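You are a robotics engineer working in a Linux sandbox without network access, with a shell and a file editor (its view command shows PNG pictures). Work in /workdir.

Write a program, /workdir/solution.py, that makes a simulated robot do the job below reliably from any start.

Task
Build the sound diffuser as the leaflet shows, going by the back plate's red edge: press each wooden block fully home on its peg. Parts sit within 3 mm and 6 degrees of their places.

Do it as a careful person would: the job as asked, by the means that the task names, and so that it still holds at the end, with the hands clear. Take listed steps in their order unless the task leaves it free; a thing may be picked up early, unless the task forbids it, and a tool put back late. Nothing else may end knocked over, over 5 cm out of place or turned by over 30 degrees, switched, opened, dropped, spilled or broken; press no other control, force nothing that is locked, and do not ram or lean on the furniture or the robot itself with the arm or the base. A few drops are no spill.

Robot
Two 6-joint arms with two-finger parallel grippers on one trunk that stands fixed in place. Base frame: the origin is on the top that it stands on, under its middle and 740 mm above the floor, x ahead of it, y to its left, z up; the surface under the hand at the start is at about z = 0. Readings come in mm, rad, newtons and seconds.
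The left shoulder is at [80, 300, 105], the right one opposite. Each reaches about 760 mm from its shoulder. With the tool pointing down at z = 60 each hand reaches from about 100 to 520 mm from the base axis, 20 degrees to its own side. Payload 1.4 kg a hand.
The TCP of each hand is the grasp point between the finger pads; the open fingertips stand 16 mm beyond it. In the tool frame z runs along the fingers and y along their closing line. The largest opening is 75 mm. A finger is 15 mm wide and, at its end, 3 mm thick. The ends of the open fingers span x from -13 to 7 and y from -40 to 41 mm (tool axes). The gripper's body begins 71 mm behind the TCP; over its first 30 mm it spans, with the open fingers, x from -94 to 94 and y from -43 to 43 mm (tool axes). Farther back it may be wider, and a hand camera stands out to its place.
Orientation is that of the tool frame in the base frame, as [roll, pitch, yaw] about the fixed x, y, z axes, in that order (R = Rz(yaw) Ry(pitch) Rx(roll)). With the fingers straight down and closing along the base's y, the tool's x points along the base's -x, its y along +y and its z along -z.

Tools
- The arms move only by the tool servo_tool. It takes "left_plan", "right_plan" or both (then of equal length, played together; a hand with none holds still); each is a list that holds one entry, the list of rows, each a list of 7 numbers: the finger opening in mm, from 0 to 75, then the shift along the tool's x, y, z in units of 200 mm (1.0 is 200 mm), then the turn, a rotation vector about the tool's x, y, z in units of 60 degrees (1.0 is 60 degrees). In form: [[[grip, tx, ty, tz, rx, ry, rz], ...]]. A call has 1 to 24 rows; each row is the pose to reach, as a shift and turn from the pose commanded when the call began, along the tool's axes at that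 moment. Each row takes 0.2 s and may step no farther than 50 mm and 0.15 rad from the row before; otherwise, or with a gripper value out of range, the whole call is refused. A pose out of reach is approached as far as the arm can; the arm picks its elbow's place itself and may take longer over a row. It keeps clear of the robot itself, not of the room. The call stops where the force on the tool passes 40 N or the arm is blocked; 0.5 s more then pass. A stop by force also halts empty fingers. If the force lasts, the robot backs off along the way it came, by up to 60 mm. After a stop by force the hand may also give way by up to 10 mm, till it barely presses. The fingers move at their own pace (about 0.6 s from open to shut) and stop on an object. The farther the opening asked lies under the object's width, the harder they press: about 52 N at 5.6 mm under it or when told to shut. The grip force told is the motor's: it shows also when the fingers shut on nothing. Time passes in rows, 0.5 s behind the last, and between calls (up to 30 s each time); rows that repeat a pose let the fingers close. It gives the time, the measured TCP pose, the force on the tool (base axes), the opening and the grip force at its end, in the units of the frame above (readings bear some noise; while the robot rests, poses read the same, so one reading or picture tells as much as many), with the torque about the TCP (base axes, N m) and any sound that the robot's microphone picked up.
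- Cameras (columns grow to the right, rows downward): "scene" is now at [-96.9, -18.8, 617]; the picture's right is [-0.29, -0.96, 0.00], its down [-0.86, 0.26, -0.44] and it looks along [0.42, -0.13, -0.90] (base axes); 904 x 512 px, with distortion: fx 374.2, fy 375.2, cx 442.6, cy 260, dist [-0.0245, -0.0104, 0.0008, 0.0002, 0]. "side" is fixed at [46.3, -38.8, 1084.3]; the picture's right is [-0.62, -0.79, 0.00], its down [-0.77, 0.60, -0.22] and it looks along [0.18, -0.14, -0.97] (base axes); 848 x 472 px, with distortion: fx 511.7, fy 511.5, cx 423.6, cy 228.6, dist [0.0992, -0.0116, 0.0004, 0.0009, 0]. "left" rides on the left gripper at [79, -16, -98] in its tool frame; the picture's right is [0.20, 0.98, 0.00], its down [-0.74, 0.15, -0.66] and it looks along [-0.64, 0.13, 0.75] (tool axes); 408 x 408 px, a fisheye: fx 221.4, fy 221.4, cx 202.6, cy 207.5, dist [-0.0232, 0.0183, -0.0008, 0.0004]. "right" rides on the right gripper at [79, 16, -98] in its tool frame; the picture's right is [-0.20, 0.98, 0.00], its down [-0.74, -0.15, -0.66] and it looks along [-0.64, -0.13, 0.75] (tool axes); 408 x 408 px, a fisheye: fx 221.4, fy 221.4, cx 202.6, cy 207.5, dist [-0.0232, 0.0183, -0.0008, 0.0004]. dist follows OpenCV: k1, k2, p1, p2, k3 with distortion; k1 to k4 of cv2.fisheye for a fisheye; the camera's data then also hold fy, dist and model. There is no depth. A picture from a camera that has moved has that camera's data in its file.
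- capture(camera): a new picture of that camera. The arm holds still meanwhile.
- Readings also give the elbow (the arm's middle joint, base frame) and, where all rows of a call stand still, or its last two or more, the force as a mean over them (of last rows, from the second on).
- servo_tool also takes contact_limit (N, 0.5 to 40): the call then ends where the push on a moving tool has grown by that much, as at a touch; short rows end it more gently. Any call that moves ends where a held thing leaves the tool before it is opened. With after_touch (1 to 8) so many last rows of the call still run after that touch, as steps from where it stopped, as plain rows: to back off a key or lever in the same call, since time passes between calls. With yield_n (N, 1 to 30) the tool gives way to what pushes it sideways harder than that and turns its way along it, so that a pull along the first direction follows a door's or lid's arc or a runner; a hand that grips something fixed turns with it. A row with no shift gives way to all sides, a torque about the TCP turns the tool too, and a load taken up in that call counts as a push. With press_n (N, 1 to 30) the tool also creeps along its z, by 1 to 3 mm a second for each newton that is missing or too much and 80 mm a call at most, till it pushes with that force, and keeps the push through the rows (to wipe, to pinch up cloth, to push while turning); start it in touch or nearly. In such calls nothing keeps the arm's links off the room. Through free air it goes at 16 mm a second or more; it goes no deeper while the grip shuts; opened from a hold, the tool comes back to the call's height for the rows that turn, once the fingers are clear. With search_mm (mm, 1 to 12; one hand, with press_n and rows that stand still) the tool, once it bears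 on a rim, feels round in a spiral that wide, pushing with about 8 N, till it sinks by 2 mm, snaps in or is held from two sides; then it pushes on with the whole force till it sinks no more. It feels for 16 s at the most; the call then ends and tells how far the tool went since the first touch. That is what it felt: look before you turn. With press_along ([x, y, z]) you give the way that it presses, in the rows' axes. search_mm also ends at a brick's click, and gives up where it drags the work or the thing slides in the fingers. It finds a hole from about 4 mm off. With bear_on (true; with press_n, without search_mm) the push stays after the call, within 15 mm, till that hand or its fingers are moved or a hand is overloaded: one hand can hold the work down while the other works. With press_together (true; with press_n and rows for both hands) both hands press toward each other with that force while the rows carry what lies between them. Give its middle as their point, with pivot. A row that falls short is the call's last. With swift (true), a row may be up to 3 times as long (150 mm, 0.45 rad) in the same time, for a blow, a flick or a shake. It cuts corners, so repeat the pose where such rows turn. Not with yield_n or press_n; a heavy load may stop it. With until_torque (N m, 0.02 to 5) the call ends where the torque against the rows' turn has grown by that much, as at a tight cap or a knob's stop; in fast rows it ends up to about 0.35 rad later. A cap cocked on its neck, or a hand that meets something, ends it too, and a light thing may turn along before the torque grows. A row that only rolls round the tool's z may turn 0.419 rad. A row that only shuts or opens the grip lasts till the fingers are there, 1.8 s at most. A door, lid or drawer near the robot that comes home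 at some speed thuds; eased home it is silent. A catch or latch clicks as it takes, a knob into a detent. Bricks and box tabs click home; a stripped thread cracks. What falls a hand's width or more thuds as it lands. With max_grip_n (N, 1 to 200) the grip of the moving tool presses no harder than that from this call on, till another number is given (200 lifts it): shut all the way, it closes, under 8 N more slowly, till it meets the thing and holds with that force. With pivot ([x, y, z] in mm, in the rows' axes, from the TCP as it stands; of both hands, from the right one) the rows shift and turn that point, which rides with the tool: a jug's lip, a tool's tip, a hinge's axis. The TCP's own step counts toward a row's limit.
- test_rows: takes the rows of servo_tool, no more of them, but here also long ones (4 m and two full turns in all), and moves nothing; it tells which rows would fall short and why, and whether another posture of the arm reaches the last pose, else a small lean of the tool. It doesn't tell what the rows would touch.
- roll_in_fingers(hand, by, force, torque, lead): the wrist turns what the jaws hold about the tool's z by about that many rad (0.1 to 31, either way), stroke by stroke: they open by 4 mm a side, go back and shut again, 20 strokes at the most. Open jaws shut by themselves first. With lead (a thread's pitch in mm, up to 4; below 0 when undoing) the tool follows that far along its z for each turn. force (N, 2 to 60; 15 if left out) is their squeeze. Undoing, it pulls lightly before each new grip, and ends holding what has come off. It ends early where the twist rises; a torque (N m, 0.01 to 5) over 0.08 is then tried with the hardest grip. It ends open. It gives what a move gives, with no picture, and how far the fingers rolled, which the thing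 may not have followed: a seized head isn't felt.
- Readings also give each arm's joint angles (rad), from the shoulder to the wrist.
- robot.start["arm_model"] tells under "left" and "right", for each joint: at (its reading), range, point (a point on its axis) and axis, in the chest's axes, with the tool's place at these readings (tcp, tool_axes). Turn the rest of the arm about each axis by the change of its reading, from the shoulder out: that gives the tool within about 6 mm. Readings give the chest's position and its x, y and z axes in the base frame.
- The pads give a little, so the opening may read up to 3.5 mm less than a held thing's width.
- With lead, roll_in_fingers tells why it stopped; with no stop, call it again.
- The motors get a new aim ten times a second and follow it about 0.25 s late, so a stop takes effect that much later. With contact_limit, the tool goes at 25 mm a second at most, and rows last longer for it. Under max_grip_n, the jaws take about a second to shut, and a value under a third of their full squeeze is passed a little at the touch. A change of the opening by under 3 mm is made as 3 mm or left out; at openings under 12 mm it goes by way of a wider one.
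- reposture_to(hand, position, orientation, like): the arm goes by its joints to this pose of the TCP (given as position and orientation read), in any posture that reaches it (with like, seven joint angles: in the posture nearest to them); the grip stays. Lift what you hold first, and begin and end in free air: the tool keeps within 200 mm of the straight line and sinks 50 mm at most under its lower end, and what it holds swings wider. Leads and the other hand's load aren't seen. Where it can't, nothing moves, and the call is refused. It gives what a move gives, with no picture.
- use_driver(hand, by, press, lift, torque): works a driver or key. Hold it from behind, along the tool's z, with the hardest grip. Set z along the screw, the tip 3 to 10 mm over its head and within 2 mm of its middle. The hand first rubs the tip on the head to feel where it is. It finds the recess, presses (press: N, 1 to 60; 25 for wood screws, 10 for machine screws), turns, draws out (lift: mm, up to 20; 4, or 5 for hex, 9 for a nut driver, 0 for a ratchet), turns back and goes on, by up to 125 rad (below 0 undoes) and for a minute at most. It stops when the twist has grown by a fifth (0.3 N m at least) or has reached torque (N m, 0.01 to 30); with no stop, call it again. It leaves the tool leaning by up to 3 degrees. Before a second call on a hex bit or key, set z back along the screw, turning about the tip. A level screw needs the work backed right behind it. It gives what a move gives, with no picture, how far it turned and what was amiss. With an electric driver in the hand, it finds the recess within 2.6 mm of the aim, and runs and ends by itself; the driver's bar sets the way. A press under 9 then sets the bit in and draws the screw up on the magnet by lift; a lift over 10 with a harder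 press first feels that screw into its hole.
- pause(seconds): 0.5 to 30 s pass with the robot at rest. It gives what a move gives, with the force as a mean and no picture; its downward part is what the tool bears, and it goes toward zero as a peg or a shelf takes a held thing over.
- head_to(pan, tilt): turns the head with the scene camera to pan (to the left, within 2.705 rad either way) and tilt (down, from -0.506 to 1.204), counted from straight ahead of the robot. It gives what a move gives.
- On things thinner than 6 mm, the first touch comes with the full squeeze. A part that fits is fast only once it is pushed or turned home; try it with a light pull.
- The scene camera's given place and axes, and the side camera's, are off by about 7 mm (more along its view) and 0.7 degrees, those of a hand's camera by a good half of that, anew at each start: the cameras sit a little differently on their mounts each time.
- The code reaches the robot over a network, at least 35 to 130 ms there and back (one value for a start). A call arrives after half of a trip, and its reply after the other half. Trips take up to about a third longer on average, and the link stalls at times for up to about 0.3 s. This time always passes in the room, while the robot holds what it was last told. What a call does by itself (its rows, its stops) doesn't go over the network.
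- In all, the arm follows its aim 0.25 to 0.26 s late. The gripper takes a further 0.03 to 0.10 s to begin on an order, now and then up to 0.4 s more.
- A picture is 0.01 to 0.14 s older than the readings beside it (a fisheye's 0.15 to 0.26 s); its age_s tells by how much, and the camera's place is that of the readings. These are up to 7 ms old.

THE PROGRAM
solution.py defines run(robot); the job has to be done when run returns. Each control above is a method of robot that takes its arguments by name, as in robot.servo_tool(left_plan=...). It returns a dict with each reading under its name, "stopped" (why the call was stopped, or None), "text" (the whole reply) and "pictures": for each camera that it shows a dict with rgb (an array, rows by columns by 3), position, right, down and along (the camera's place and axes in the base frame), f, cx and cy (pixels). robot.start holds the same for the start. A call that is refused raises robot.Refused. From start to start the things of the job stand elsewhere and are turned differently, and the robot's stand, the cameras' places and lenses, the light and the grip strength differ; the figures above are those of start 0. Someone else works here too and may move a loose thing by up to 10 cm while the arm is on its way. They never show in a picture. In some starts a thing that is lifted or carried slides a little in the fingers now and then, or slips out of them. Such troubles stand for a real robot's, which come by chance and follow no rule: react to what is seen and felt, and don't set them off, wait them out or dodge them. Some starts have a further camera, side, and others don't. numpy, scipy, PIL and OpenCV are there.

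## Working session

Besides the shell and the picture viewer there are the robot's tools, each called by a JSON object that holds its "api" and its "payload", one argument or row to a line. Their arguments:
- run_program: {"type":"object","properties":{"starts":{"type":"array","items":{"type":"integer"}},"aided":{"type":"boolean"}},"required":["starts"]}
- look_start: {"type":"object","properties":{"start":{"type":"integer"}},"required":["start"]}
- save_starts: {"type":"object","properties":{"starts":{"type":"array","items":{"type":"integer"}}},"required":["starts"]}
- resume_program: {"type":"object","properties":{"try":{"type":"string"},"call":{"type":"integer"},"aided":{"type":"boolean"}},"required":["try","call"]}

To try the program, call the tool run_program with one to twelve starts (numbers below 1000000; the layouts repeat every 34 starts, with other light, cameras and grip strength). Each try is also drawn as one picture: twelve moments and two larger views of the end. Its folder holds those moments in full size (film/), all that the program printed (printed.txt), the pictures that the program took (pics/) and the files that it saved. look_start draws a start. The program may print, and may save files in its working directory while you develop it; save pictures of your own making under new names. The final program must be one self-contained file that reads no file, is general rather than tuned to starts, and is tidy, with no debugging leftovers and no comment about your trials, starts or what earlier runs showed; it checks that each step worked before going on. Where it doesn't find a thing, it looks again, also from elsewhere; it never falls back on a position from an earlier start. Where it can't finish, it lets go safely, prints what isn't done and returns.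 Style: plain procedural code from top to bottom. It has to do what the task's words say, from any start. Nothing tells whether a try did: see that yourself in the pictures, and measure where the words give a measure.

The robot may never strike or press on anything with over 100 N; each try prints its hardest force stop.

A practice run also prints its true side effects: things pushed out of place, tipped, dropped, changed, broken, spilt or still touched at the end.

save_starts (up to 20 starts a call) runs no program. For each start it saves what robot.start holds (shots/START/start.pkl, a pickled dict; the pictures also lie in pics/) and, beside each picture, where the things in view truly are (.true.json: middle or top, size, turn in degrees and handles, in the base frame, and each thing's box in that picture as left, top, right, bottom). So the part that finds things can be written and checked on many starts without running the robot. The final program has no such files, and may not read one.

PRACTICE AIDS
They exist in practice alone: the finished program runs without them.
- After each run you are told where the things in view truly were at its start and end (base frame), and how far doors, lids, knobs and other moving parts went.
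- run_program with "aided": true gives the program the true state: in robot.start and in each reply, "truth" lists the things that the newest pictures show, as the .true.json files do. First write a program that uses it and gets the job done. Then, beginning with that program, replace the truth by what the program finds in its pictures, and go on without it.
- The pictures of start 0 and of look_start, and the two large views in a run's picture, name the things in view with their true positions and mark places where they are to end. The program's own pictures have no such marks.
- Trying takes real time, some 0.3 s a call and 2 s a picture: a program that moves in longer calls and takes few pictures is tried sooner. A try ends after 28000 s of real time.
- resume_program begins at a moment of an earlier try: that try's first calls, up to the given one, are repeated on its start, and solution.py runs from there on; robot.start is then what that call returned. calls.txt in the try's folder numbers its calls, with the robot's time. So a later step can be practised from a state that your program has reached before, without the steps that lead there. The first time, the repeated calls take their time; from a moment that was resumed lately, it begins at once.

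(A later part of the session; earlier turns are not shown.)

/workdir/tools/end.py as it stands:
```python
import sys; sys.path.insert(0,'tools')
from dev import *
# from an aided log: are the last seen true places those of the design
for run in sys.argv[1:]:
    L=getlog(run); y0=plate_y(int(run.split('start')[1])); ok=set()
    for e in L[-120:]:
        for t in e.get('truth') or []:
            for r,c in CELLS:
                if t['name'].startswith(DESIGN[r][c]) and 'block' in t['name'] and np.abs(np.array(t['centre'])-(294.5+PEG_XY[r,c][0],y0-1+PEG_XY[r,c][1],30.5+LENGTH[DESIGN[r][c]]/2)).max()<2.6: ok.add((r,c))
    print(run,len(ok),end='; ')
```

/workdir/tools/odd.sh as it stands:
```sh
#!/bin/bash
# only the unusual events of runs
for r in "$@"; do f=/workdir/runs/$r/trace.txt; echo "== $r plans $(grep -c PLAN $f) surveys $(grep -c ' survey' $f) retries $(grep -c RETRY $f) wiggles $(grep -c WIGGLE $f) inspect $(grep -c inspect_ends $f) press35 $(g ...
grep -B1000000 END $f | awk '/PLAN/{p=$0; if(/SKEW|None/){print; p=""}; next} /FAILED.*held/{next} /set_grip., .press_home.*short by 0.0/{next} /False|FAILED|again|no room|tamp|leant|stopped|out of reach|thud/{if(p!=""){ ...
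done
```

{"api": "run_program", "payload": {
  "starts": [22,23,24,27,28,30,31,32,33,34],
  "aided": true
}}

```text
start 22: the program ran to its end; ended at 970 s after 785 calls; force stops 0; side effects: none; picture: runs/019_start22/film.png
truly, at the start (base frame, mm): orange diffuser block middle [386.0, -415.0, 37.0], turned 23.0 degrees; brown diffuser block middle [269.0, 58.0, 62.0], turned -87.0 degrees; beige diffuser block middle [264.0, -296.0, 25.0], turned -170.0 degrees; teal diffuser block middle [197.0, 57.0, 50.0], turned -86.0 degrees; teal diffuser block middle [312.0, 151.0, 33.0], turned -107.0 degrees; beige diffuser block middle [165.0, -261.0, 25.0], turned -164.0 degrees; brown diffuser block middle [308.0, -363.0, 33.0], turned 73.0 degrees; orange diffuser block middle [195.0, 139.0, 37.0], turned -89.0 degrees; brown diffuser block middle [271.0, -439.0, 62.0], turned -89.0 degrees; orange diffuser block middle [193.0, -437.0, 37.0], turned -89.0 degrees; beige diffuser block middle [361.0, 44.0, 25.0], turned -128.0 degrees; beige diffuser block middle [422.0, -262.0, 25.0], turned 139.0 degrees; teal diffuser block middle [378.0, 132.0, 33.0], turned 36.0 degrees; brown diffuser block middle [195.0, 219.0, 62.0], turned -88.0 degrees; teal diffuser block middle [186.0, -371.0, 33.0], turned -117.0 degrees; diffuser back plate middle [306.0, -110.0, 27.0], turned -90.0 degrees
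truly, at the end (base frame, mm): orange diffuser block middle [317.0, -133.0, 55.0], turned -180.0 degrees; brown diffuser block middle [362.0, -133.0, 80.0], turned 0.0 degrees; beige diffuser block middle [272.0, -89.0, 43.0], turned 90.0 degrees; teal diffuser block middle [362.0, -88.0, 68.0], turned -90.0 degrees; teal diffuser block middle [272.0, -44.0, 68.0], turned 90.0 degrees; beige diffuser block middle [227.0, -134.0, 43.0], turned -90.0 degrees; brown diffuser block middle [227.0, -89.0, 80.0], turned -90.0 degrees; orange diffuser block middle [272.0, -179.0, 55.0], turned 180.0 degrees; brown diffuser block middle [317.0, -43.0, 80.0], turned 0.0 degrees; orange diffuser block middle [227.0, -44.0, 55.0], turned 90.0 degrees; beige diffuser block middle [317.0, -178.0, 43.0], turned -179.0 degrees; beige diffuser block middle [362.0, -43.0, 43.0], turned -180.0 degrees; teal diffuser block middle [362.0, -178.0, 68.0], turned 90.0 degrees; brown diffuser block middle [272.0, -134.0, 80.0], turned -180.0 degrees; teal diffuser block middle [227.0, -179.0, 68.0], turned 91.0 degrees; orange t-shirt middle [306.0, -635.0, 36.0], its own corners (two of the hem, then the upper outer ends) [[310.0, -714.0, 5.0], [302.0, -642.0, 5.0], [404.0, -586.0, 5.0], [229.0, -690.0, 5.0]], the middle of its top edge [329.0, -551.0, 9.0], 20% lying open

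start 23: the program ran to its end; ended at 917 s after 691 calls; force stops 0; side effects: none; picture: runs/019_start23/film.png
truly, at the start (base frame, mm): orange diffuser block middle [368.0, -411.0, 37.0], turned 16.0 degrees; brown diffuser block middle [269.0, 8.0, 62.0], turned -87.0 degrees; beige diffuser block middle [269.0, -329.0, 25.0], turned -88.0 degrees; teal diffuser block middle [197.0, 7.0, 50.0], turned -86.0 degrees; teal diffuser block middle [254.0, 78.0, 33.0], turned 50.0 degrees; beige diffuser block middle [195.0, -342.0, 25.0], turned 154.0 degrees; brown diffuser block middle [306.0, -407.0, 33.0], turned 121.0 degrees; orange diffuser block middle [162.0, 103.0, 37.0], turned 159.0 degrees; brown diffuser block middle [264.0, -480.0, 33.0], turned -109.0 degrees; orange diffuser block middle [193.0, -487.0, 37.0], turned -89.0 degrees; beige diffuser block middle [445.0, 19.0, 19.0], turned 90.0 degrees; beige diffuser block middle [424.0, -321.0, 25.0], turned 133.0 degrees; teal diffuser block middle [388.0, 115.0, 33.0], turned -72.0 degrees; brown diffuser block middle [195.0, 169.0, 62.0], turned -88.0 degrees; teal diffuser block middle [193.0, -409.0, 50.0], turned -91.0 degrees; diffuser back plate middle [306.0, -160.0, 27.0], turned -90.0 degrees
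truly, at the end (base frame, mm): orange diffuser block middle [317.0, -183.0, 55.0], turned 91.0 degrees; brown diffuser block middle [362.0, -183.0, 80.0], turned 180.0 degrees; beige diffuser block middle [317.0, -228.0, 43.0], turned -180.0 degrees; teal diffuser block middle [362.0, -138.0, 68.0], turned -90.0 degrees; teal diffuser block middle [272.0, -93.0, 68.0], turned 0.0 degrees; beige diffuser block middle [227.0, -184.0, 43.0], turned 1.0 degrees; brown diffuser block middle [272.0, -183.0, 80.0], turned 180.0 degrees; orange diffuser block middle [272.0, -228.0, 55.0], turned 91.0 degrees; brown diffuser block middle [227.0, -139.0, 80.0], turned 180.0 degrees; orange diffuser block middle [227.0, -94.0, 55.0], turned 0.0 degrees; beige diffuser block middle [272.0, -138.0, 43.0], turned 180.0 degrees; beige diffuser block middle [362.0, -93.0, 43.0], turned -179.0 degrees; teal diffuser block middle [227.0, -229.0, 68.0], turned 90.0 degrees; brown diffuser block middle [317.0, -93.0, 80.0], turned -180.0 degrees; teal diffuser block middle [362.0, -228.0, 68.0], turned 0.0 degrees; orange t-shirt middle [306.0, -685.0, 36.0], its own corners (two of the hem, then the upper outer ends) [[310.0, -764.0, 5.0], [302.0, -692.0, 5.0], [404.0, -636.0, 5.0], [229.0, -740.0, 5.0]], the middle of its top edge [329.0, -601.0, 9.0], 20% lying open

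start 24: the program ran to its end; ended at 981 s after 721 calls; force stops 0; side effects: none; picture: runs/019_start24/film.png
truly, at the start (base frame, mm): orange diffuser block middle [372.0, -413.0, 37.0], turned 95.0 degrees; brown diffuser block middle [268.0, 36.0, 33.0], turned -48.0 degrees; beige diffuser block middle [269.0, -329.0, 25.0], turned -88.0 degrees; teal diffuser block middle [186.0, 3.0, 33.0], turned 177.0 degrees; teal diffuser block middle [296.0, 152.0, 33.0], turned -89.0 degrees; beige diffuser block middle [197.0, -327.0, 25.0], turned -92.0 degrees; brown diffuser block middle [249.0, -458.0, 33.0], turned 41.0 degrees; orange diffuser block middle [166.0, 73.0, 37.0], turned 39.0 degrees; brown diffuser block middle [318.0, -474.0, 33.0], turned 43.0 degrees; orange diffuser block middle [161.0, -487.0, 37.0], turned -172.0 degrees; beige diffuser block middle [345.0, 9.0, 25.0], turned -91.0 degrees; beige diffuser block middle [408.0, -342.0, 25.0], turned -105.0 degrees; teal diffuser block middle [413.0, 107.0, 33.0], turned 60.0 degrees; brown diffuser block middle [195.0, 169.0, 62.0], turned -88.0 degrees; teal diffuser block middle [171.0, -428.0, 33.0], turned -179.0 degrees; diffuser back plate middle [306.0, -160.0, 27.0], turned -90.0 degrees
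truly, at the end (base frame, mm): orange diffuser block middle [272.0, -228.0, 55.0], turned 91.0 degrees; brown diffuser block middle [227.0, -139.0, 80.0], turned -90.0 degrees; beige diffuser block middle [362.0, -93.0, 43.0], turned 0.0 degrees; teal diffuser block middle [272.0, -93.0, 68.0], turned 0.0 degrees; teal diffuser block middle [362.0, -228.0, 68.0], turned -90.0 degrees; beige diffuser block middle [227.0, -184.0, 43.0], turned -90.0 degrees; brown diffuser block middle [272.0, -183.0, 80.0], turned -180.0 degrees; orange diffuser block middle [317.0, -183.0, 55.0], turned 0.0 degrees; brown diffuser block middle [317.0, -93.0, 80.0], turned -180.0 degrees; orange diffuser block middle [227.0, -94.0, 55.0], turned 0.0 degrees; beige diffuser block middle [272.0, -138.0, 43.0], turned -90.0 degrees; beige diffuser block middle [317.0, -228.0, 43.0], turned -90.0 degrees; teal diffuser block middle [362.0, -138.0, 68.0], turned 0.0 degrees; brown diffuser block middle [362.0, -183.0, 80.0], turned -179.0 degrees; teal diffuser block middle [227.0, -229.0, 68.0], turned 0.0 degrees; orange t-shirt middle [306.0, -685.0, 36.0], its own corners (two of the hem, then the upper outer ends) [[310.0, -764.0, 5.0], [302.0, -692.0, 5.0], [404.0, -636.0, 5.0], [229.0, -740.0, 5.0]], the middle of its top edge [329.0, -601.0, 9.0], 20% lying open

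start 27: the program ran to its end; ended at 1091 s after 769 calls; force stops 1, the hardest at 40 N; side effects: none; picture: runs/019_start27/film.png
truly, at the start (base frame, mm): orange diffuser block middle [368.0, -371.0, 37.0], turned 5.0 degrees; brown diffuser block middle [260.0, 78.0, 33.0], turned 94.0 degrees; beige diffuser block middle [279.0, -261.0, 25.0], turned -170.0 degrees; teal diffuser block middle [189.0, 38.0, 33.0], turned 1.0 degrees; teal diffuser block middle [266.0, 169.0, 33.0], turned -158.0 degrees; beige diffuser block middle [197.0, -277.0, 25.0], turned -92.0 degrees; brown diffuser block middle [278.0, -372.0, 33.0], turned 28.0 degrees; orange diffuser block middle [149.0, 154.0, 34.0], turned -64.0 degrees; brown diffuser block middle [271.0, -439.0, 62.0], turned -89.0 degrees; orange diffuser block middle [193.0, -437.0, 37.0], turned -89.0 degrees; beige diffuser block middle [422.0, 88.0, 25.0], turned -97.0 degrees; beige diffuser block middle [345.0, -279.0, 25.0], turned -91.0 degrees; teal diffuser block middle [348.0, 105.0, 33.0], turned 120.0 degrees; brown diffuser block middle [195.0, 219.0, 62.0], turned -88.0 degrees; teal diffuser block middle [182.0, -365.0, 33.0], turned -164.0 degrees; diffuser back plate middle [306.0, -110.0, 27.0], turned -90.0 degrees
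truly, at the end (base frame, mm): orange diffuser block middle [317.0, -134.0, 55.0], turned 90.0 degrees; brown diffuser block middle [272.0, -134.0, 80.0], turned -180.0 degrees; beige diffuser block middle [317.0, -179.0, 43.0], turned 90.0 degrees; teal diffuser block middle [272.0, -44.0, 68.0], turned 90.0 degrees; teal diffuser block middle [362.0, -179.0, 68.0], turned 90.0 degrees; beige diffuser block middle [227.0, -134.0, 43.0], turned -180.0 degrees; brown diffuser block middle [227.0, -89.0, 80.0], turned -90.0 degrees; orange diffuser block middle [227.0, -44.0, 55.0], turned -180.0 degrees; brown diffuser block middle [362.0, -134.0, 80.0], turned -90.0 degrees; orange diffuser block middle [272.0, -179.0, 55.0], turned -90.0 degrees; beige diffuser block middle [272.0, -89.0, 43.0], turned -89.0 degrees; beige diffuser block middle [362.0, -44.0, 43.0], turned -90.0 degrees; teal diffuser block middle [362.0, -89.0, 68.0], turned 0.0 degrees; brown diffuser block middle [317.0, -44.0, 80.0], turned 180.0 degrees; teal diffuser block middle [227.0, -179.0, 68.0], turned 90.0 degrees; orange t-shirt middle [306.0, -635.0, 36.0], its own corners (two of the hem, then the upper outer ends) [[310.0, -714.0, 5.0], [302.0, -642.0, 5.0], [404.0, -586.0, 5.0], [229.0, -690.0, 5.0]], the middle of its top edge [329.0, -551.0, 9.0], 20% lying open

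start 28: the program ran to its end; ended at 979 s after 725 calls; force stops 0; side effects: none; picture: runs/019_start28/film.png
truly, at the start (base frame, mm): orange diffuser block middle [345.0, -410.0, 37.0], turned -93.0 degrees; brown diffuser block middle [278.0, 27.0, 33.0], turned 61.0 degrees; beige diffuser block middle [285.0, -347.0, 25.0], turned 15.0 degrees; teal diffuser block middle [191.0, 16.0, 33.0], turned 140.0 degrees; teal diffuser block middle [272.0, 122.0, 33.0], turned 169.0 degrees; beige diffuser block middle [207.0, -301.0, 25.0], turned 68.0 degrees; brown diffuser block middle [270.0, -407.0, 62.0], turned -94.0 degrees; orange diffuser block middle [195.0, 89.0, 37.0], turned -89.0 degrees; brown diffuser block middle [257.0, -484.0, 33.0], turned 72.0 degrees; orange diffuser block middle [193.0, -487.0, 37.0], turned -89.0 degrees; beige diffuser block middle [345.0, 9.0, 25.0], turned -91.0 degrees; beige diffuser block middle [437.0, -351.0, 23.0], turned 68.0 degrees; teal diffuser block middle [451.0, 101.0, 29.0], turned 0.0 degrees; brown diffuser block middle [195.0, 169.0, 62.0], turned -88.0 degrees; teal diffuser block middle [193.0, -409.0, 50.0], turned -91.0 degrees; diffuser back plate middle [306.0, -160.0, 27.0], turned -90.0 degrees
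truly, at the end (base frame, mm): orange diffuser block middle [316.0, -184.0, 55.0], turned 0.0 degrees; brown diffuser block middle [271.0, -184.0, 80.0], turned 0.0 degrees; beige diffuser block middle [316.0, -229.0, 43.0], turned -180.0 degrees; teal diffuser block middle [361.0, -229.0, 68.0], turned 0.0 degrees; teal diffuser block middle [226.0, -229.0, 68.0], turned 0.0 degrees; beige diffuser block middle [226.0, -184.0, 43.0], turned 0.0 degrees; brown diffuser block middle [361.0, -184.0, 80.0], turned -90.0 degrees; orange diffuser block middle [226.0, -94.0, 55.0], turned -90.0 degrees; brown diffuser block middle [226.0, -139.0, 80.0], turned -180.0 degrees; orange diffuser block middle [271.0, -229.0, 55.0], turned -91.0 degrees; beige diffuser block middle [361.0, -94.0, 43.0], turned -90.0 degrees; beige diffuser block middle [271.0, -139.0, 43.0], turned -179.0 degrees; teal diffuser block middle [271.0, -94.0, 68.0], turned 90.0 degrees; brown diffuser block middle [316.0, -94.0, 80.0], turned 179.0 degrees; teal diffuser block middle [361.0, -139.0, 68.0], turned -90.0 degrees; orange t-shirt middle [306.0, -685.0, 36.0], its own corners (two of the hem, then the upper outer ends) [[310.0, -764.0, 5.0], [302.0, -692.0, 5.0], [404.0, -636.0, 5.0], [229.0, -740.0, 5.0]], the middle of its top edge [329.0, -601.0, 9.0], 20% lying open

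start 30: the program ran to its end; ended at 988 s after 705 calls; force stops 0; side effects: none; picture: runs/019_start30/film.png
truly, at the start (base frame, mm): orange diffuser block middle [384.0, -451.0, 37.0], turned 177.0 degrees; brown diffuser block middle [269.0, 8.0, 62.0], turned -87.0 degrees; beige diffuser block middle [264.0, -306.0, 25.0], turned -29.0 degrees; teal diffuser block middle [168.0, 24.0, 33.0], turned 171.0 degrees; teal diffuser block middle [281.0, 124.0, 33.0], turned -4.0 degrees; beige diffuser block middle [191.0, -299.0, 25.0], turned 164.0 degrees; brown diffuser block middle [307.0, -426.0, 33.0], turned 102.0 degrees; orange diffuser block middle [195.0, 89.0, 37.0], turned -89.0 degrees; brown diffuser block middle [270.0, -489.0, 62.0], turned -89.0 degrees; orange diffuser block middle [121.0, -495.0, 21.0], turned 22.0 degrees; beige diffuser block middle [353.0, 42.0, 25.0], turned 101.0 degrees; beige diffuser block middle [360.0, -355.0, 25.0], turned 134.0 degrees; teal diffuser block middle [448.0, 68.0, 29.0], turned 0.0 degrees; brown diffuser block middle [185.0, 161.0, 33.0], turned 178.0 degrees; teal diffuser block middle [193.0, -409.0, 50.0], turned -91.0 degrees; orange t-shirt middle [306.0, -685.0, 36.0], its own corners (two of the hem, then the upper outer ends) [[310.0, -764.0, 5.0], [302.0, -692.0, 5.0], [404.0, -636.0, 5.0], [229.0, -740.0, 5.0]], the middle of its top edge [329.0, -601.0, 9.0], 20% lying open
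truly, at the end (base frame, mm): orange diffuser block middle [316.0, -184.0, 55.0], turned -90.0 degrees; brown diffuser block middle [361.0, -184.0, 80.0], turned -180.0 degrees; beige diffuser block middle [316.0, -229.0, 43.0], turned -89.0 degrees; teal diffuser block middle [226.0, -229.0, 68.0], turned -180.0 degrees; teal diffuser block middle [271.0, -94.0, 68.0], turned 89.0 degrees; beige diffuser block middle [226.0, -184.0, 43.0], turned 0.0 degrees; brown diffuser block middle [271.0, -184.0, 80.0], turned 90.0 degrees; orange diffuser block middle [271.0, -229.0, 55.0], turned -180.0 degrees; brown diffuser block middle [316.0, -94.0, 80.0], turned 0.0 degrees; orange diffuser block middle [226.0, -94.0, 55.0], turned 90.0 degrees; beige diffuser block middle [271.0, -139.0, 43.0], turned 1.0 degrees; beige diffuser block middle [361.0, -94.0, 43.0], turned 91.0 degrees; teal diffuser block middle [361.0, -229.0, 68.0], turned 0.0 degrees; brown diffuser block middle [226.0, -139.0, 80.0], turned 90.0 degrees; teal diffuser block middle [361.0, -139.0, 68.0], turned 0.0 degrees; orange t-shirt middle [306.0, -685.0, 36.0], its own corners (two of the hem, then the upper outer ends) [[310.0, -764.0, 5.0], [302.0, -692.0, 5.0], [404.0, -636.0, 5.0], [229.0, -740.0, 5.0]], the middle of its top edge [329.0, -601.0, 9.0], 20% lying open

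start 31: the program ran to its end; ended at 766 s after 595 calls; force stops 0; side effects: none; picture: runs/019_start31/film.png
truly, at the start (base frame, mm): orange diffuser block middle [406.0, -449.0, 37.0], turned -70.0 degrees; brown diffuser block middle [269.0, 8.0, 62.0], turned -87.0 degrees; beige diffuser block middle [269.0, -329.0, 25.0], turned -88.0 degrees; teal diffuser block middle [199.0, -20.0, 33.0], turned -180.0 degrees; teal diffuser block middle [271.0, 88.0, 50.0], turned -92.0 degrees; beige diffuser block middle [197.0, -327.0, 25.0], turned -92.0 degrees; brown diffuser block middle [300.0, -398.0, 33.0], turned -34.0 degrees; orange diffuser block middle [192.0, 109.0, 37.0], turned 81.0 degrees; brown diffuser block middle [324.0, -484.0, 33.0], turned -176.0 degrees; orange diffuser block middle [193.0, -487.0, 37.0], turned -89.0 degrees; beige diffuser block middle [405.0, 33.0, 25.0], turned 172.0 degrees; beige diffuser block middle [399.0, -317.0, 25.0], turned -103.0 degrees; teal diffuser block middle [418.0, 123.0, 33.0], turned -52.0 degrees; brown diffuser block middle [195.0, 169.0, 62.0], turned -88.0 degrees; teal diffuser block middle [193.0, -409.0, 50.0], turned -91.0 degrees; diffuser back plate middle [306.0, -160.0, 27.0], turned -90.0 degrees
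truly, at the end (base frame, mm): orange diffuser block middle [317.0, -184.0, 55.0], turned -1.0 degrees; brown diffuser block middle [362.0, -184.0, 80.0], turned -180.0 degrees; beige diffuser block middle [317.0, -229.0, 43.0], turned 0.0 degrees; teal diffuser block middle [227.0, -229.0, 68.0], turned 90.0 degrees; teal diffuser block middle [362.0, -139.0, 68.0], turned -180.0 degrees; beige diffuser block middle [227.0, -184.0, 43.0], turned 1.0 degrees; brown diffuser block middle [227.0, -139.0, 80.0], turned 91.0 degrees; orange diffuser block middle [272.0, -229.0, 55.0], turned 1.0 degrees; brown diffuser block middle [272.0, -184.0, 80.0], turned 90.0 degrees; orange diffuser block middle [226.0, -94.0, 55.0], turned 90.0 degrees; beige diffuser block middle [272.0, -139.0, 43.0], turned 91.0 degrees; beige diffuser block middle [361.0, -94.0, 43.0], turned -90.0 degrees; teal diffuser block middle [271.0, -94.0, 68.0], turned 0.0 degrees; brown diffuser block middle [316.0, -94.0, 80.0], turned 179.0 degrees; teal diffuser block middle [362.0, -229.0, 68.0], turned 0.0 degrees; orange t-shirt middle [306.0, -685.0, 36.0], its own corners (two of the hem, then the upper outer ends) [[310.0, -764.0, 5.0], [302.0, -692.0, 5.0], [404.0, -636.0, 5.0], [229.0, -740.0, 5.0]], the middle of its top edge [329.0, -601.0, 9.0], 20% lying open

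start 32: the program ran to its end; ended at 864 s after 625 calls; force stops 0; side effects: none; picture: runs/019_start32/film.png
truly, at the start (base frame, mm): orange diffuser block middle [347.0, -396.0, 37.0], turned 124.0 degrees; brown diffuser block middle [269.0, 8.0, 62.0], turned -87.0 degrees; beige diffuser block middle [293.0, -301.0, 25.0], turned -76.0 degrees; teal diffuser block middle [175.0, 21.0, 33.0], turned 128.0 degrees; teal diffuser block middle [271.0, 88.0, 50.0], turned -92.0 degrees; beige diffuser block middle [197.0, -327.0, 25.0], turned -92.0 degrees; brown diffuser block middle [259.0, -380.0, 33.0], turned 51.0 degrees; orange diffuser block middle [195.0, 89.0, 37.0], turned -89.0 degrees; brown diffuser block middle [271.0, -489.0, 62.0], turned -89.0 degrees; orange diffuser block middle [193.0, -487.0, 37.0], turned -89.0 degrees; beige diffuser block middle [418.0, 30.0, 25.0], turned -122.0 degrees; beige diffuser block middle [442.0, -347.0, 21.0], turned 5.0 degrees; teal diffuser block middle [410.0, 136.0, 33.0], turned -88.0 degrees; brown diffuser block middle [164.0, 156.0, 33.0], turned -164.0 degrees; teal diffuser block middle [185.0, -399.0, 33.0], turned -106.0 degrees; diffuser back plate middle [306.0, -160.0, 27.0], turned -90.0 degrees
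truly, at the end (base frame, mm): orange diffuser block middle [317.0, -184.0, 55.0], turned -90.0 degrees; brown diffuser block middle [362.0, -184.0, 80.0], turned -180.0 degrees; beige diffuser block middle [362.0, -94.0, 43.0], turned 0.0 degrees; teal diffuser block middle [272.0, -94.0, 68.0], turned 0.0 degrees; teal diffuser block middle [362.0, -139.0, 68.0], turned -179.0 degrees; beige diffuser block middle [227.0, -184.0, 43.0], turned -90.0 degrees; brown diffuser block middle [227.0, -139.0, 80.0], turned -179.0 degrees; orange diffuser block middle [227.0, -94.0, 55.0], turned -90.0 degrees; brown diffuser block middle [317.0, -94.0, 80.0], turned -90.0 degrees; orange diffuser block middle [272.0, -229.0, 55.0], turned -90.0 degrees; beige diffuser block middle [317.0, -229.0, 43.0], turned -180.0 degrees; beige diffuser block middle [272.0, -139.0, 43.0], turned 90.0 degrees; teal diffuser block middle [362.0, -229.0, 68.0], turned 90.0 degrees; brown diffuser block middle [272.0, -184.0, 80.0], turned 90.0 degrees; teal diffuser block middle [227.0, -229.0, 68.0], turned 91.0 degrees; orange t-shirt middle [306.0, -685.0, 36.0], its own corners (two of the hem, then the upper outer ends) [[310.0, -764.0, 5.0], [302.0, -692.0, 5.0], [404.0, -636.0, 5.0], [229.0, -740.0, 5.0]], the middle of its top edge [329.0, -601.0, 9.0], 20% lying open

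start 33: the program ran to its end; ended at 1096 s after 836 calls; force stops 3, the hardest at 50 N; side effects: none; picture: runs/019_start33/film.png
truly, at the start (base frame, mm): orange diffuser block middle [375.0, -384.0, 37.0], turned 12.0 degrees; brown diffuser block middle [242.0, 15.0, 33.0], turned -107.0 degrees; beige diffuser block middle [289.0, -320.0, 25.0], turned 109.0 degrees; teal diffuser block middle [152.0, 20.0, 31.0], turned -180.0 degrees; teal diffuser block middle [275.0, 121.0, 33.0], turned -30.0 degrees; beige diffuser block middle [200.0, -296.0, 25.0], turned 94.0 degrees; brown diffuser block middle [270.0, -407.0, 62.0], turned -94.0 degrees; orange diffuser block middle [195.0, 89.0, 37.0], turned -89.0 degrees; brown diffuser block middle [323.0, -471.0, 33.0], turned 17.0 degrees; orange diffuser block middle [193.0, -487.0, 37.0], turned -89.0 degrees; beige diffuser block middle [345.0, 9.0, 25.0], turned -91.0 degrees; beige diffuser block middle [360.0, -299.0, 25.0], turned 94.0 degrees; teal diffuser block middle [418.0, 67.0, 33.0], turned -54.0 degrees; brown diffuser block middle [167.0, 149.0, 33.0], turned 176.0 degrees; teal diffuser block middle [174.0, -398.0, 33.0], turned -167.0 degrees; diffuser back plate middle [306.0, -160.0, 27.0], turned -90.0 degrees
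truly, at the end (base frame, mm): orange diffuser block middle [317.0, -183.0, 55.0], turned -180.0 degrees; brown diffuser block middle [272.0, -184.0, 80.0], turned -90.0 degrees; beige diffuser block middle [362.0, -93.0, 43.0], turned 91.0 degrees; teal diffuser block middle [362.0, -138.0, 68.0], turned 90.0 degrees; teal diffuser block middle [362.0, -228.0, 68.0], turned 90.0 degrees; beige diffuser block middle [227.0, -184.0, 43.0], turned -89.0 degrees; brown diffuser block middle [362.0, -183.0, 80.0], turned -90.0 degrees; orange diffuser block middle [272.0, -229.0, 55.0], turned -179.0 degrees; brown diffuser block middle [227.0, -139.0, 80.0], turned 90.0 degrees; orange diffuser block middle [227.0, -94.0, 55.0], turned 90.0 degrees; beige diffuser block middle [272.0, -139.0, 43.0], turned -180.0 degrees; beige diffuser block middle [317.0, -228.0, 43.0], turned -179.0 degrees; teal diffuser block middle [272.0, -94.0, 68.0], turned -90.0 degrees; brown diffuser block middle [317.0, -93.0, 80.0], turned 0.0 degrees; teal diffuser block middle [227.0, -229.0, 68.0], turned -89.0 degrees; orange t-shirt middle [306.0, -685.0, 36.0], its own corners (two of the hem, then the upper outer ends) [[310.0, -764.0, 5.0], [302.0, -692.0, 5.0], [404.0, -636.0, 5.0], [229.0, -740.0, 5.0]], the middle of its top edge [329.0, -601.0, 9.0], 20% lying open
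Pressed, but not heard to snap home: (row, column) [(3, 2)]

start 34: the program ran to its end; ended at 848 s after 607 calls; force stops 0; side effects: none; picture: runs/019_start34/film.png
truly, at the start (base frame, mm): orange diffuser block middle [363.0, -438.0, 37.0], turned -61.0 degrees; brown diffuser block middle [269.0, 8.0, 62.0], turned -87.0 degrees; beige diffuser block middle [269.0, -329.0, 25.0], turned -88.0 degrees; teal diffuser block middle [192.0, -1.0, 33.0], turned -88.0 degrees; teal diffuser block middle [258.0, 75.0, 33.0], turned -94.0 degrees; beige diffuser block middle [171.0, -331.0, 25.0], turned -20.0 degrees; brown diffuser block middle [270.0, -407.0, 62.0], turned -94.0 degrees; orange diffuser block middle [175.0, 73.0, 37.0], turned -107.0 degrees; brown diffuser block middle [290.0, -474.0, 33.0], turned 62.0 degrees; orange diffuser block middle [193.0, -487.0, 37.0], turned -89.0 degrees; beige diffuser block middle [428.0, 27.0, 25.0], turned 36.0 degrees; beige diffuser block middle [398.0, -329.0, 25.0], turned 166.0 degrees; teal diffuser block middle [385.0, 120.0, 33.0], turned -123.0 degrees; brown diffuser block middle [195.0, 169.0, 62.0], turned -88.0 degrees; teal diffuser block middle [193.0, -409.0, 50.0], turned -91.0 degrees; orange t-shirt middle [306.0, -685.0, 36.0], its own corners (two of the hem, then the upper outer ends) [[310.0, -764.0, 5.0], [302.0, -692.0, 5.0], [404.0, -636.0, 5.0], [229.0, -740.0, 5.0]], the middle of its top edge [329.0, -601.0, 9.0], 20% lying open
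truly, at the end (base frame, mm): orange diffuser block middle [272.0, -228.0, 55.0], turned -90.0 degrees; brown diffuser block middle [362.0, -183.0, 80.0], turned -180.0 degrees; beige diffuser block middle [272.0, -138.0, 43.0], turned 0.0 degrees; teal diffuser block middle [272.0, -93.0, 68.0], turned 90.0 degrees; teal diffuser block middle [227.0, -229.0, 68.0], turned 90.0 degrees; beige diffuser block middle [227.0, -184.0, 43.0], turned -180.0 degrees; brown diffuser block middle [272.0, -183.0, 80.0], turned -90.0 degrees; orange diffuser block middle [317.0, -183.0, 55.0], turned -90.0 degrees; brown diffuser block middle [227.0, -139.0, 80.0], turned 89.0 degrees; orange diffuser block middle [227.0, -94.0, 55.0], turned 90.0 degrees; beige diffuser block middle [317.0, -228.0, 43.0], turned 0.0 degrees; beige diffuser block middle [362.0, -93.0, 43.0], turned 180.0 degrees; teal diffuser block middle [362.0, -228.0, 68.0], turned 0.0 degrees; brown diffuser block middle [317.0, -93.0, 80.0], turned -179.0 degrees; teal diffuser block middle [362.0, -138.0, 68.0], turned -90.0 degrees; orange t-shirt middle [306.0, -685.0, 36.0], its own corners (two of the hem, then the upper outer ends) [[310.0, -764.0, 5.0], [302.0, -692.0, 5.0], [404.0, -636.0, 5.0], [229.0, -740.0, 5.0]], the middle of its top edge [329.0, -601.0, 9.0], 20% lying open
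```

```bash
cd /workdir && python3 tools/end.py $(ls runs | grep ^019); echo; tools/odd.sh $(ls runs | grep ^019) | cut -c1-150
```

```text
019_start22 15; 019_start23 15; 019_start24 15; 019_start27 15; 019_start28 15; 019_start30 15; 019_start31 15; 019_start32 15; 019_start33 15; 019_start34 15; 
== 019_start22 plans 24 surveys 2 retries 5 wiggles 3 inspect 1 press35 1 [785 t970 r1507
[94] PLAN (3, 2) beige [ 164 -252 24] z [0 0 1] sock 5.9 right cost 3.8 SKEW [ 0 0 0 -24] lean 10 -> (3, 2) lean 10
[121] bear_down False
[132] ! servo_tool ['press_with', 'bear_down', 'tamp', 'press_home'] None snap
[136] tamp True
[528] PLAN (1, 0) brown [ 270 -431 62] z [-0 0 1] sock 9.4 right cost 0.6 lean 30 -> (1, 0) lean 30
[564] line_up 15 False [ 3.1 0.4 1.3 -0 -0.5 0.1]
[578] line_up 15 False [ 2.9 2.3 1.9 0.7 -0.3 -0.1]
[592] line_up 15 False [ 2.7 1.5 1.2 -0.2 -0.6 0 ]
[606] line_up 15 False [ 3.3 -2.6 2.3 -0.3 -0.9 -0.2]
[620] line_up 15 False [ 2.5 2 1.4 0.3 -0.3 0.2]
[621] lower_past False
[621] press_home False
== 019_start23 plans 24 surveys 3 retries 1 wiggles 4 inspect 1 press35 0 [691 t917 r1387
[122] PLAN (1, 2) orange [ 368 -406 37] z [-0 -0 1] sock 8.0 right cost 0.2 lean 10 -> (1, 2) lean 10
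[131] ! servo_tool ['follow', 'glide', 'rise', 'go_up'] stopped in row 4 (right hand): the held thing left the tool; the commanded pose is now the mea
[132] glide False off [-2.8 2.2 -1.7 0.4 1.3 0.2] push [0 0 0 0 0 0] F [-0 -0 -0]
[132] pick_up False
[297] PLAN (2, 0) teal [254 83 33] z [ 0.7 0.7 -0 ] sock 10.5 left cost 1.7 lean 30 -> (([269., 104., 50]), ([0., 0., 1])) lean 60
[312] ! servo_tool ['follow', 'follow', 'travel', 'come_over'] stopped in row 12 (left hand): the held thing left the tool; the commanded pose is now 
[313] travel l False [273 111 141] off [ 3.5 10.6 74.9 -7.6 -39.2 -12.2]
[313] put_down False
[413] PLAN (3, 3) teal [ 390 -487 50] z [0 0 1] sock 16.2 right cost 0.2 lean 20 -> (3, 3) lean 20
[419] again teal True [ 390 -487 50] [0 0 1] -> [ 398 -457 50] [-0 -0 1] rating 0.87 sup 0.87
== 019_start24 plans 28 surveys 1 retries 2 wiggles 4 inspect 3 press35 1 [721 t981 r1480
[41] PLAN (1, 3) beige [ 411 -339 25] z [-0 0 1] sock 5.7 right cost 0.4 lean 10 -> (1, 3) lean 10
[46] again beige True [ 411 -339 25] [-0 0 1] -> [ 322 -333 25] [ 0 -0 1] rating 0.88 sup 0.92
[583] PLAN (2, 2) brown [204 112 62] z [0 0 1] sock 6.3 right cost 0.3 lean 30 -> (2, 2) lean 30
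[626] line_up 15 False [ 2 1.4 0.3 0.8 -0.8 0.2]
[646] bear_down False
[657] ! servo_tool ['press_with', 'bear_down', 'tamp', 'press_home'] None snap
[661] tamp True
== 019_start27 plans 30 surveys 2 retries 0 wiggles 5 inspect 3 press35 0 [769 t1090 r1556
[189] PLAN (3, 0) orange [158 151 28] z [ 0.4 -0.9 0.1] sock 1.2 right cost 2.8 lean 31 -> (([ 395., -422., 33]), ([-0.5, 0.9, 0 ])) lean 30
[194] again orange True [156 156 26] [ 0.5 -0.9 0.1] -> [154 157 29] [ 0.5 -0.9 0.1] rating 0.53 sup 0.56
[196] again orange False [154 157 29] [ 0.5 -0.9 0.1] -> [154 157 29] [ 0.5 -0.9 0.1] rating 0.53 sup 0.12
[196] pick_up False
[214] PLAN (3, 0) orange [137 145 21] z [-1 -0.3 0 ] sock 2.1 right cost 3.6 lean 50 -> (([ 395., -362., 37]), ([0., 0., 1])) lean 40
[218] PLAN (3, 0) orange [137 145 21] z [-1 -0.3 0 ] sock 2.1 right cost 4.0 SKEW [0 0 0 8] lean 40 -> (([ 395., -422., 37]), ([0., 0., 1])) lean 50
[726] PLAN (3, 1) brown [235 156 62] z [0 0 1] sock 7.4 right cost 0.5 lean 30 -> (3, 1) lean 30
[764] ! servo_tool ['set_grip', 'press_home', 'carry_out', 'fill_cell'] stopped in row 1 (right hand): the force on the tool passed its limit at 40 N 
== 019_start28 plans 28 surveys 3 retries 0 wiggles 3 inspect 4 press35 1 [725 t979 r1439
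[158] PLAN (2, 3) orange [194 88 37] z [-0 0 1] sock 2.1 right cost 0.3 lean 20 -> (2, 3) lean 20
[163] again brown False [188 165 62] [-0 -0 1] -> [188 165 62] [-0 -0 1] rating 0.39 sup 0.31
[163] pick_up False
[328] PLAN (2, 0) teal [452 102 28] z [ 0.5 -0.8 -0.1] sock 4.6 left cost 2.6 lean 25 -> (([389., 110., 33]), ([-0., -1., 0])) lean 30
[339] pick_up False
== 019_start30 plans 28 surveys 3 retries 0 wiggles 3 inspect 5 press35 0 [705 t988 r1424
[192] PLAN (3, 0) orange [ 122 -499 21] z [-0.9 -0.4 0 ] sock 0.4 right cost 1.5 lean 40 -> (([ 391., -356., 37]), ([0., 0., 1])) lean 50
[206] ! servo_tool ['follow', 'follow', 'follow', 'travel'] None None : row 6 (row 6: the arm can't take that pose from this posture; short by 17.0 mm
[208] travel r False [ 386 -356 97] off [-173.6 -32.3 316.3 -5.5 -39.5 -31.1]
[208] put_down False
[422] PLAN (3, 3) teal [170 19 33] z [ 0.9 -0.3 0 ] sock 3.0 right cost 2.7 lean 20 -> (([ 201., -496., 50]), ([0., 0., 1])) lean 70
[434] travel r False [ 196 -496 111] off [ 2.4 503 17.6 15.9 88.6 -16.4]
[434] put_down False
[639] PLAN (3, 1) brown [188 156 34] z [ 1 -0.1 -0 ] sock 2.8 left cost 2.0 lean 20 -> (([381., 54., 62]), ([0., 0., 1])) lean 70
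[659] ! servo_tool ['set_grip', 'put_down', 'carry_out', 'fill_cell'] None None left hand out of reach, approached as far as the arm can: row 1 (row 1
== 019_start31 plans 21 surveys 1 retries 0 wiggles 4 inspect 1 press35 0 [595 t766 r1195
== 019_start32 plans 23 surveys 2 retries 0 wiggles 4 inspect 1 press35 0 [625 t864 r1274
[19] PLAN (0, 0) beige [ 304 -321 25] z [-0 0 1] sock 3.2 right cost 0.6 lean 11 -> (0, 0) lean 10
[27] again beige False [ 454 -365 20] [-1 -0.1 -0.1] -> [ 454 -365 20] [-1 -0.1 -0.1] rating 0.24 sup 0.27
[27] pick_up False
== 019_start33 plans 28 surveys 2 retries 1 wiggles 7 inspect 1 press35 2 [836 t1096 r1553
[97] PLAN (3, 2) beige [ 195 -296 24] z [0 0 1] sock 7.1 right cost 1.0 lean 11 -> (3, 2) lean 10
[126] bear_down False
[142] ! servo_tool ['press_with', 'bear_down', 'tamp', 'press_home'] stopped in row 3 (right hand): the force on the tool passed its limit at 50 N (th
[143] press 52 False F [ 0 -1 4]
[143] bear_down False
[156] ! servo_tool ['press_with', 'bear_down', 'tamp', 'press_home'] stopped in row 3 (right hand): the force on the tool passed its limit at 44 N (th
[157] press 52 False F [-1 0 7]
[157] bear_down False
[170] ! servo_tool ['press_with', 'bear_down', 'tamp', 'press_home'] stopped in row 3 (right hand): the force on the tool passed its limit at 44 N (th
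[171] press 52 False F [-2 0 6]
[171] bear_down False
[173] tamp False
[732] PLAN (3, 1) brown [ 256 -449 62] z [0 0 1] sock 25.7 right cost 0.6 lean 40 -> (3, 1) lean 40
[777] bear_down False
[781] press_home False
[794] PLAN (3, 1) brown [ 216 -142 93] z [-0.1 -0.1 1 ] sock 3.1 right cost 0.6 lean 44 -> (3, 1) lean 40
[799] again brown True [ 217 -143 90] [-0 -0.1 1 ] -> [ 220 -143 85] [-0.1 -0.1 1 ] rating 0.37 sup 0.93
== 019_start34 plans 24 surveys 2 retries 0 wiggles 1 inspect 2 press35 0 [607 t848 r1240
[17] PLAN (0, 0) beige [ 403 -341 25] z [-0 0 1] sock 2.7 right cost 0.6 lean 10 -> (0, 0) lean 10
[22] again beige True [ 403 -341 25] [-0 0 1] -> [ 336 -336 24] [-0 0 1] rating 0.67 sup 0.78
[89] PLAN (3, 2) beige [ 176 -343 24] z [-0 -0 1] sock 3.4 right cost 3.4 SKEW [ 0 0 0 -24] lean 10 -> (3, 2) lean 10
[99] pick_up False
[113] PLAN (3, 2) beige [ 176 -342 25] z [0 0 1] sock 3.3 right cost 3.7 SKEW [ 0 0 0 -24] lean 10 -> (3, 2) lean 10
```

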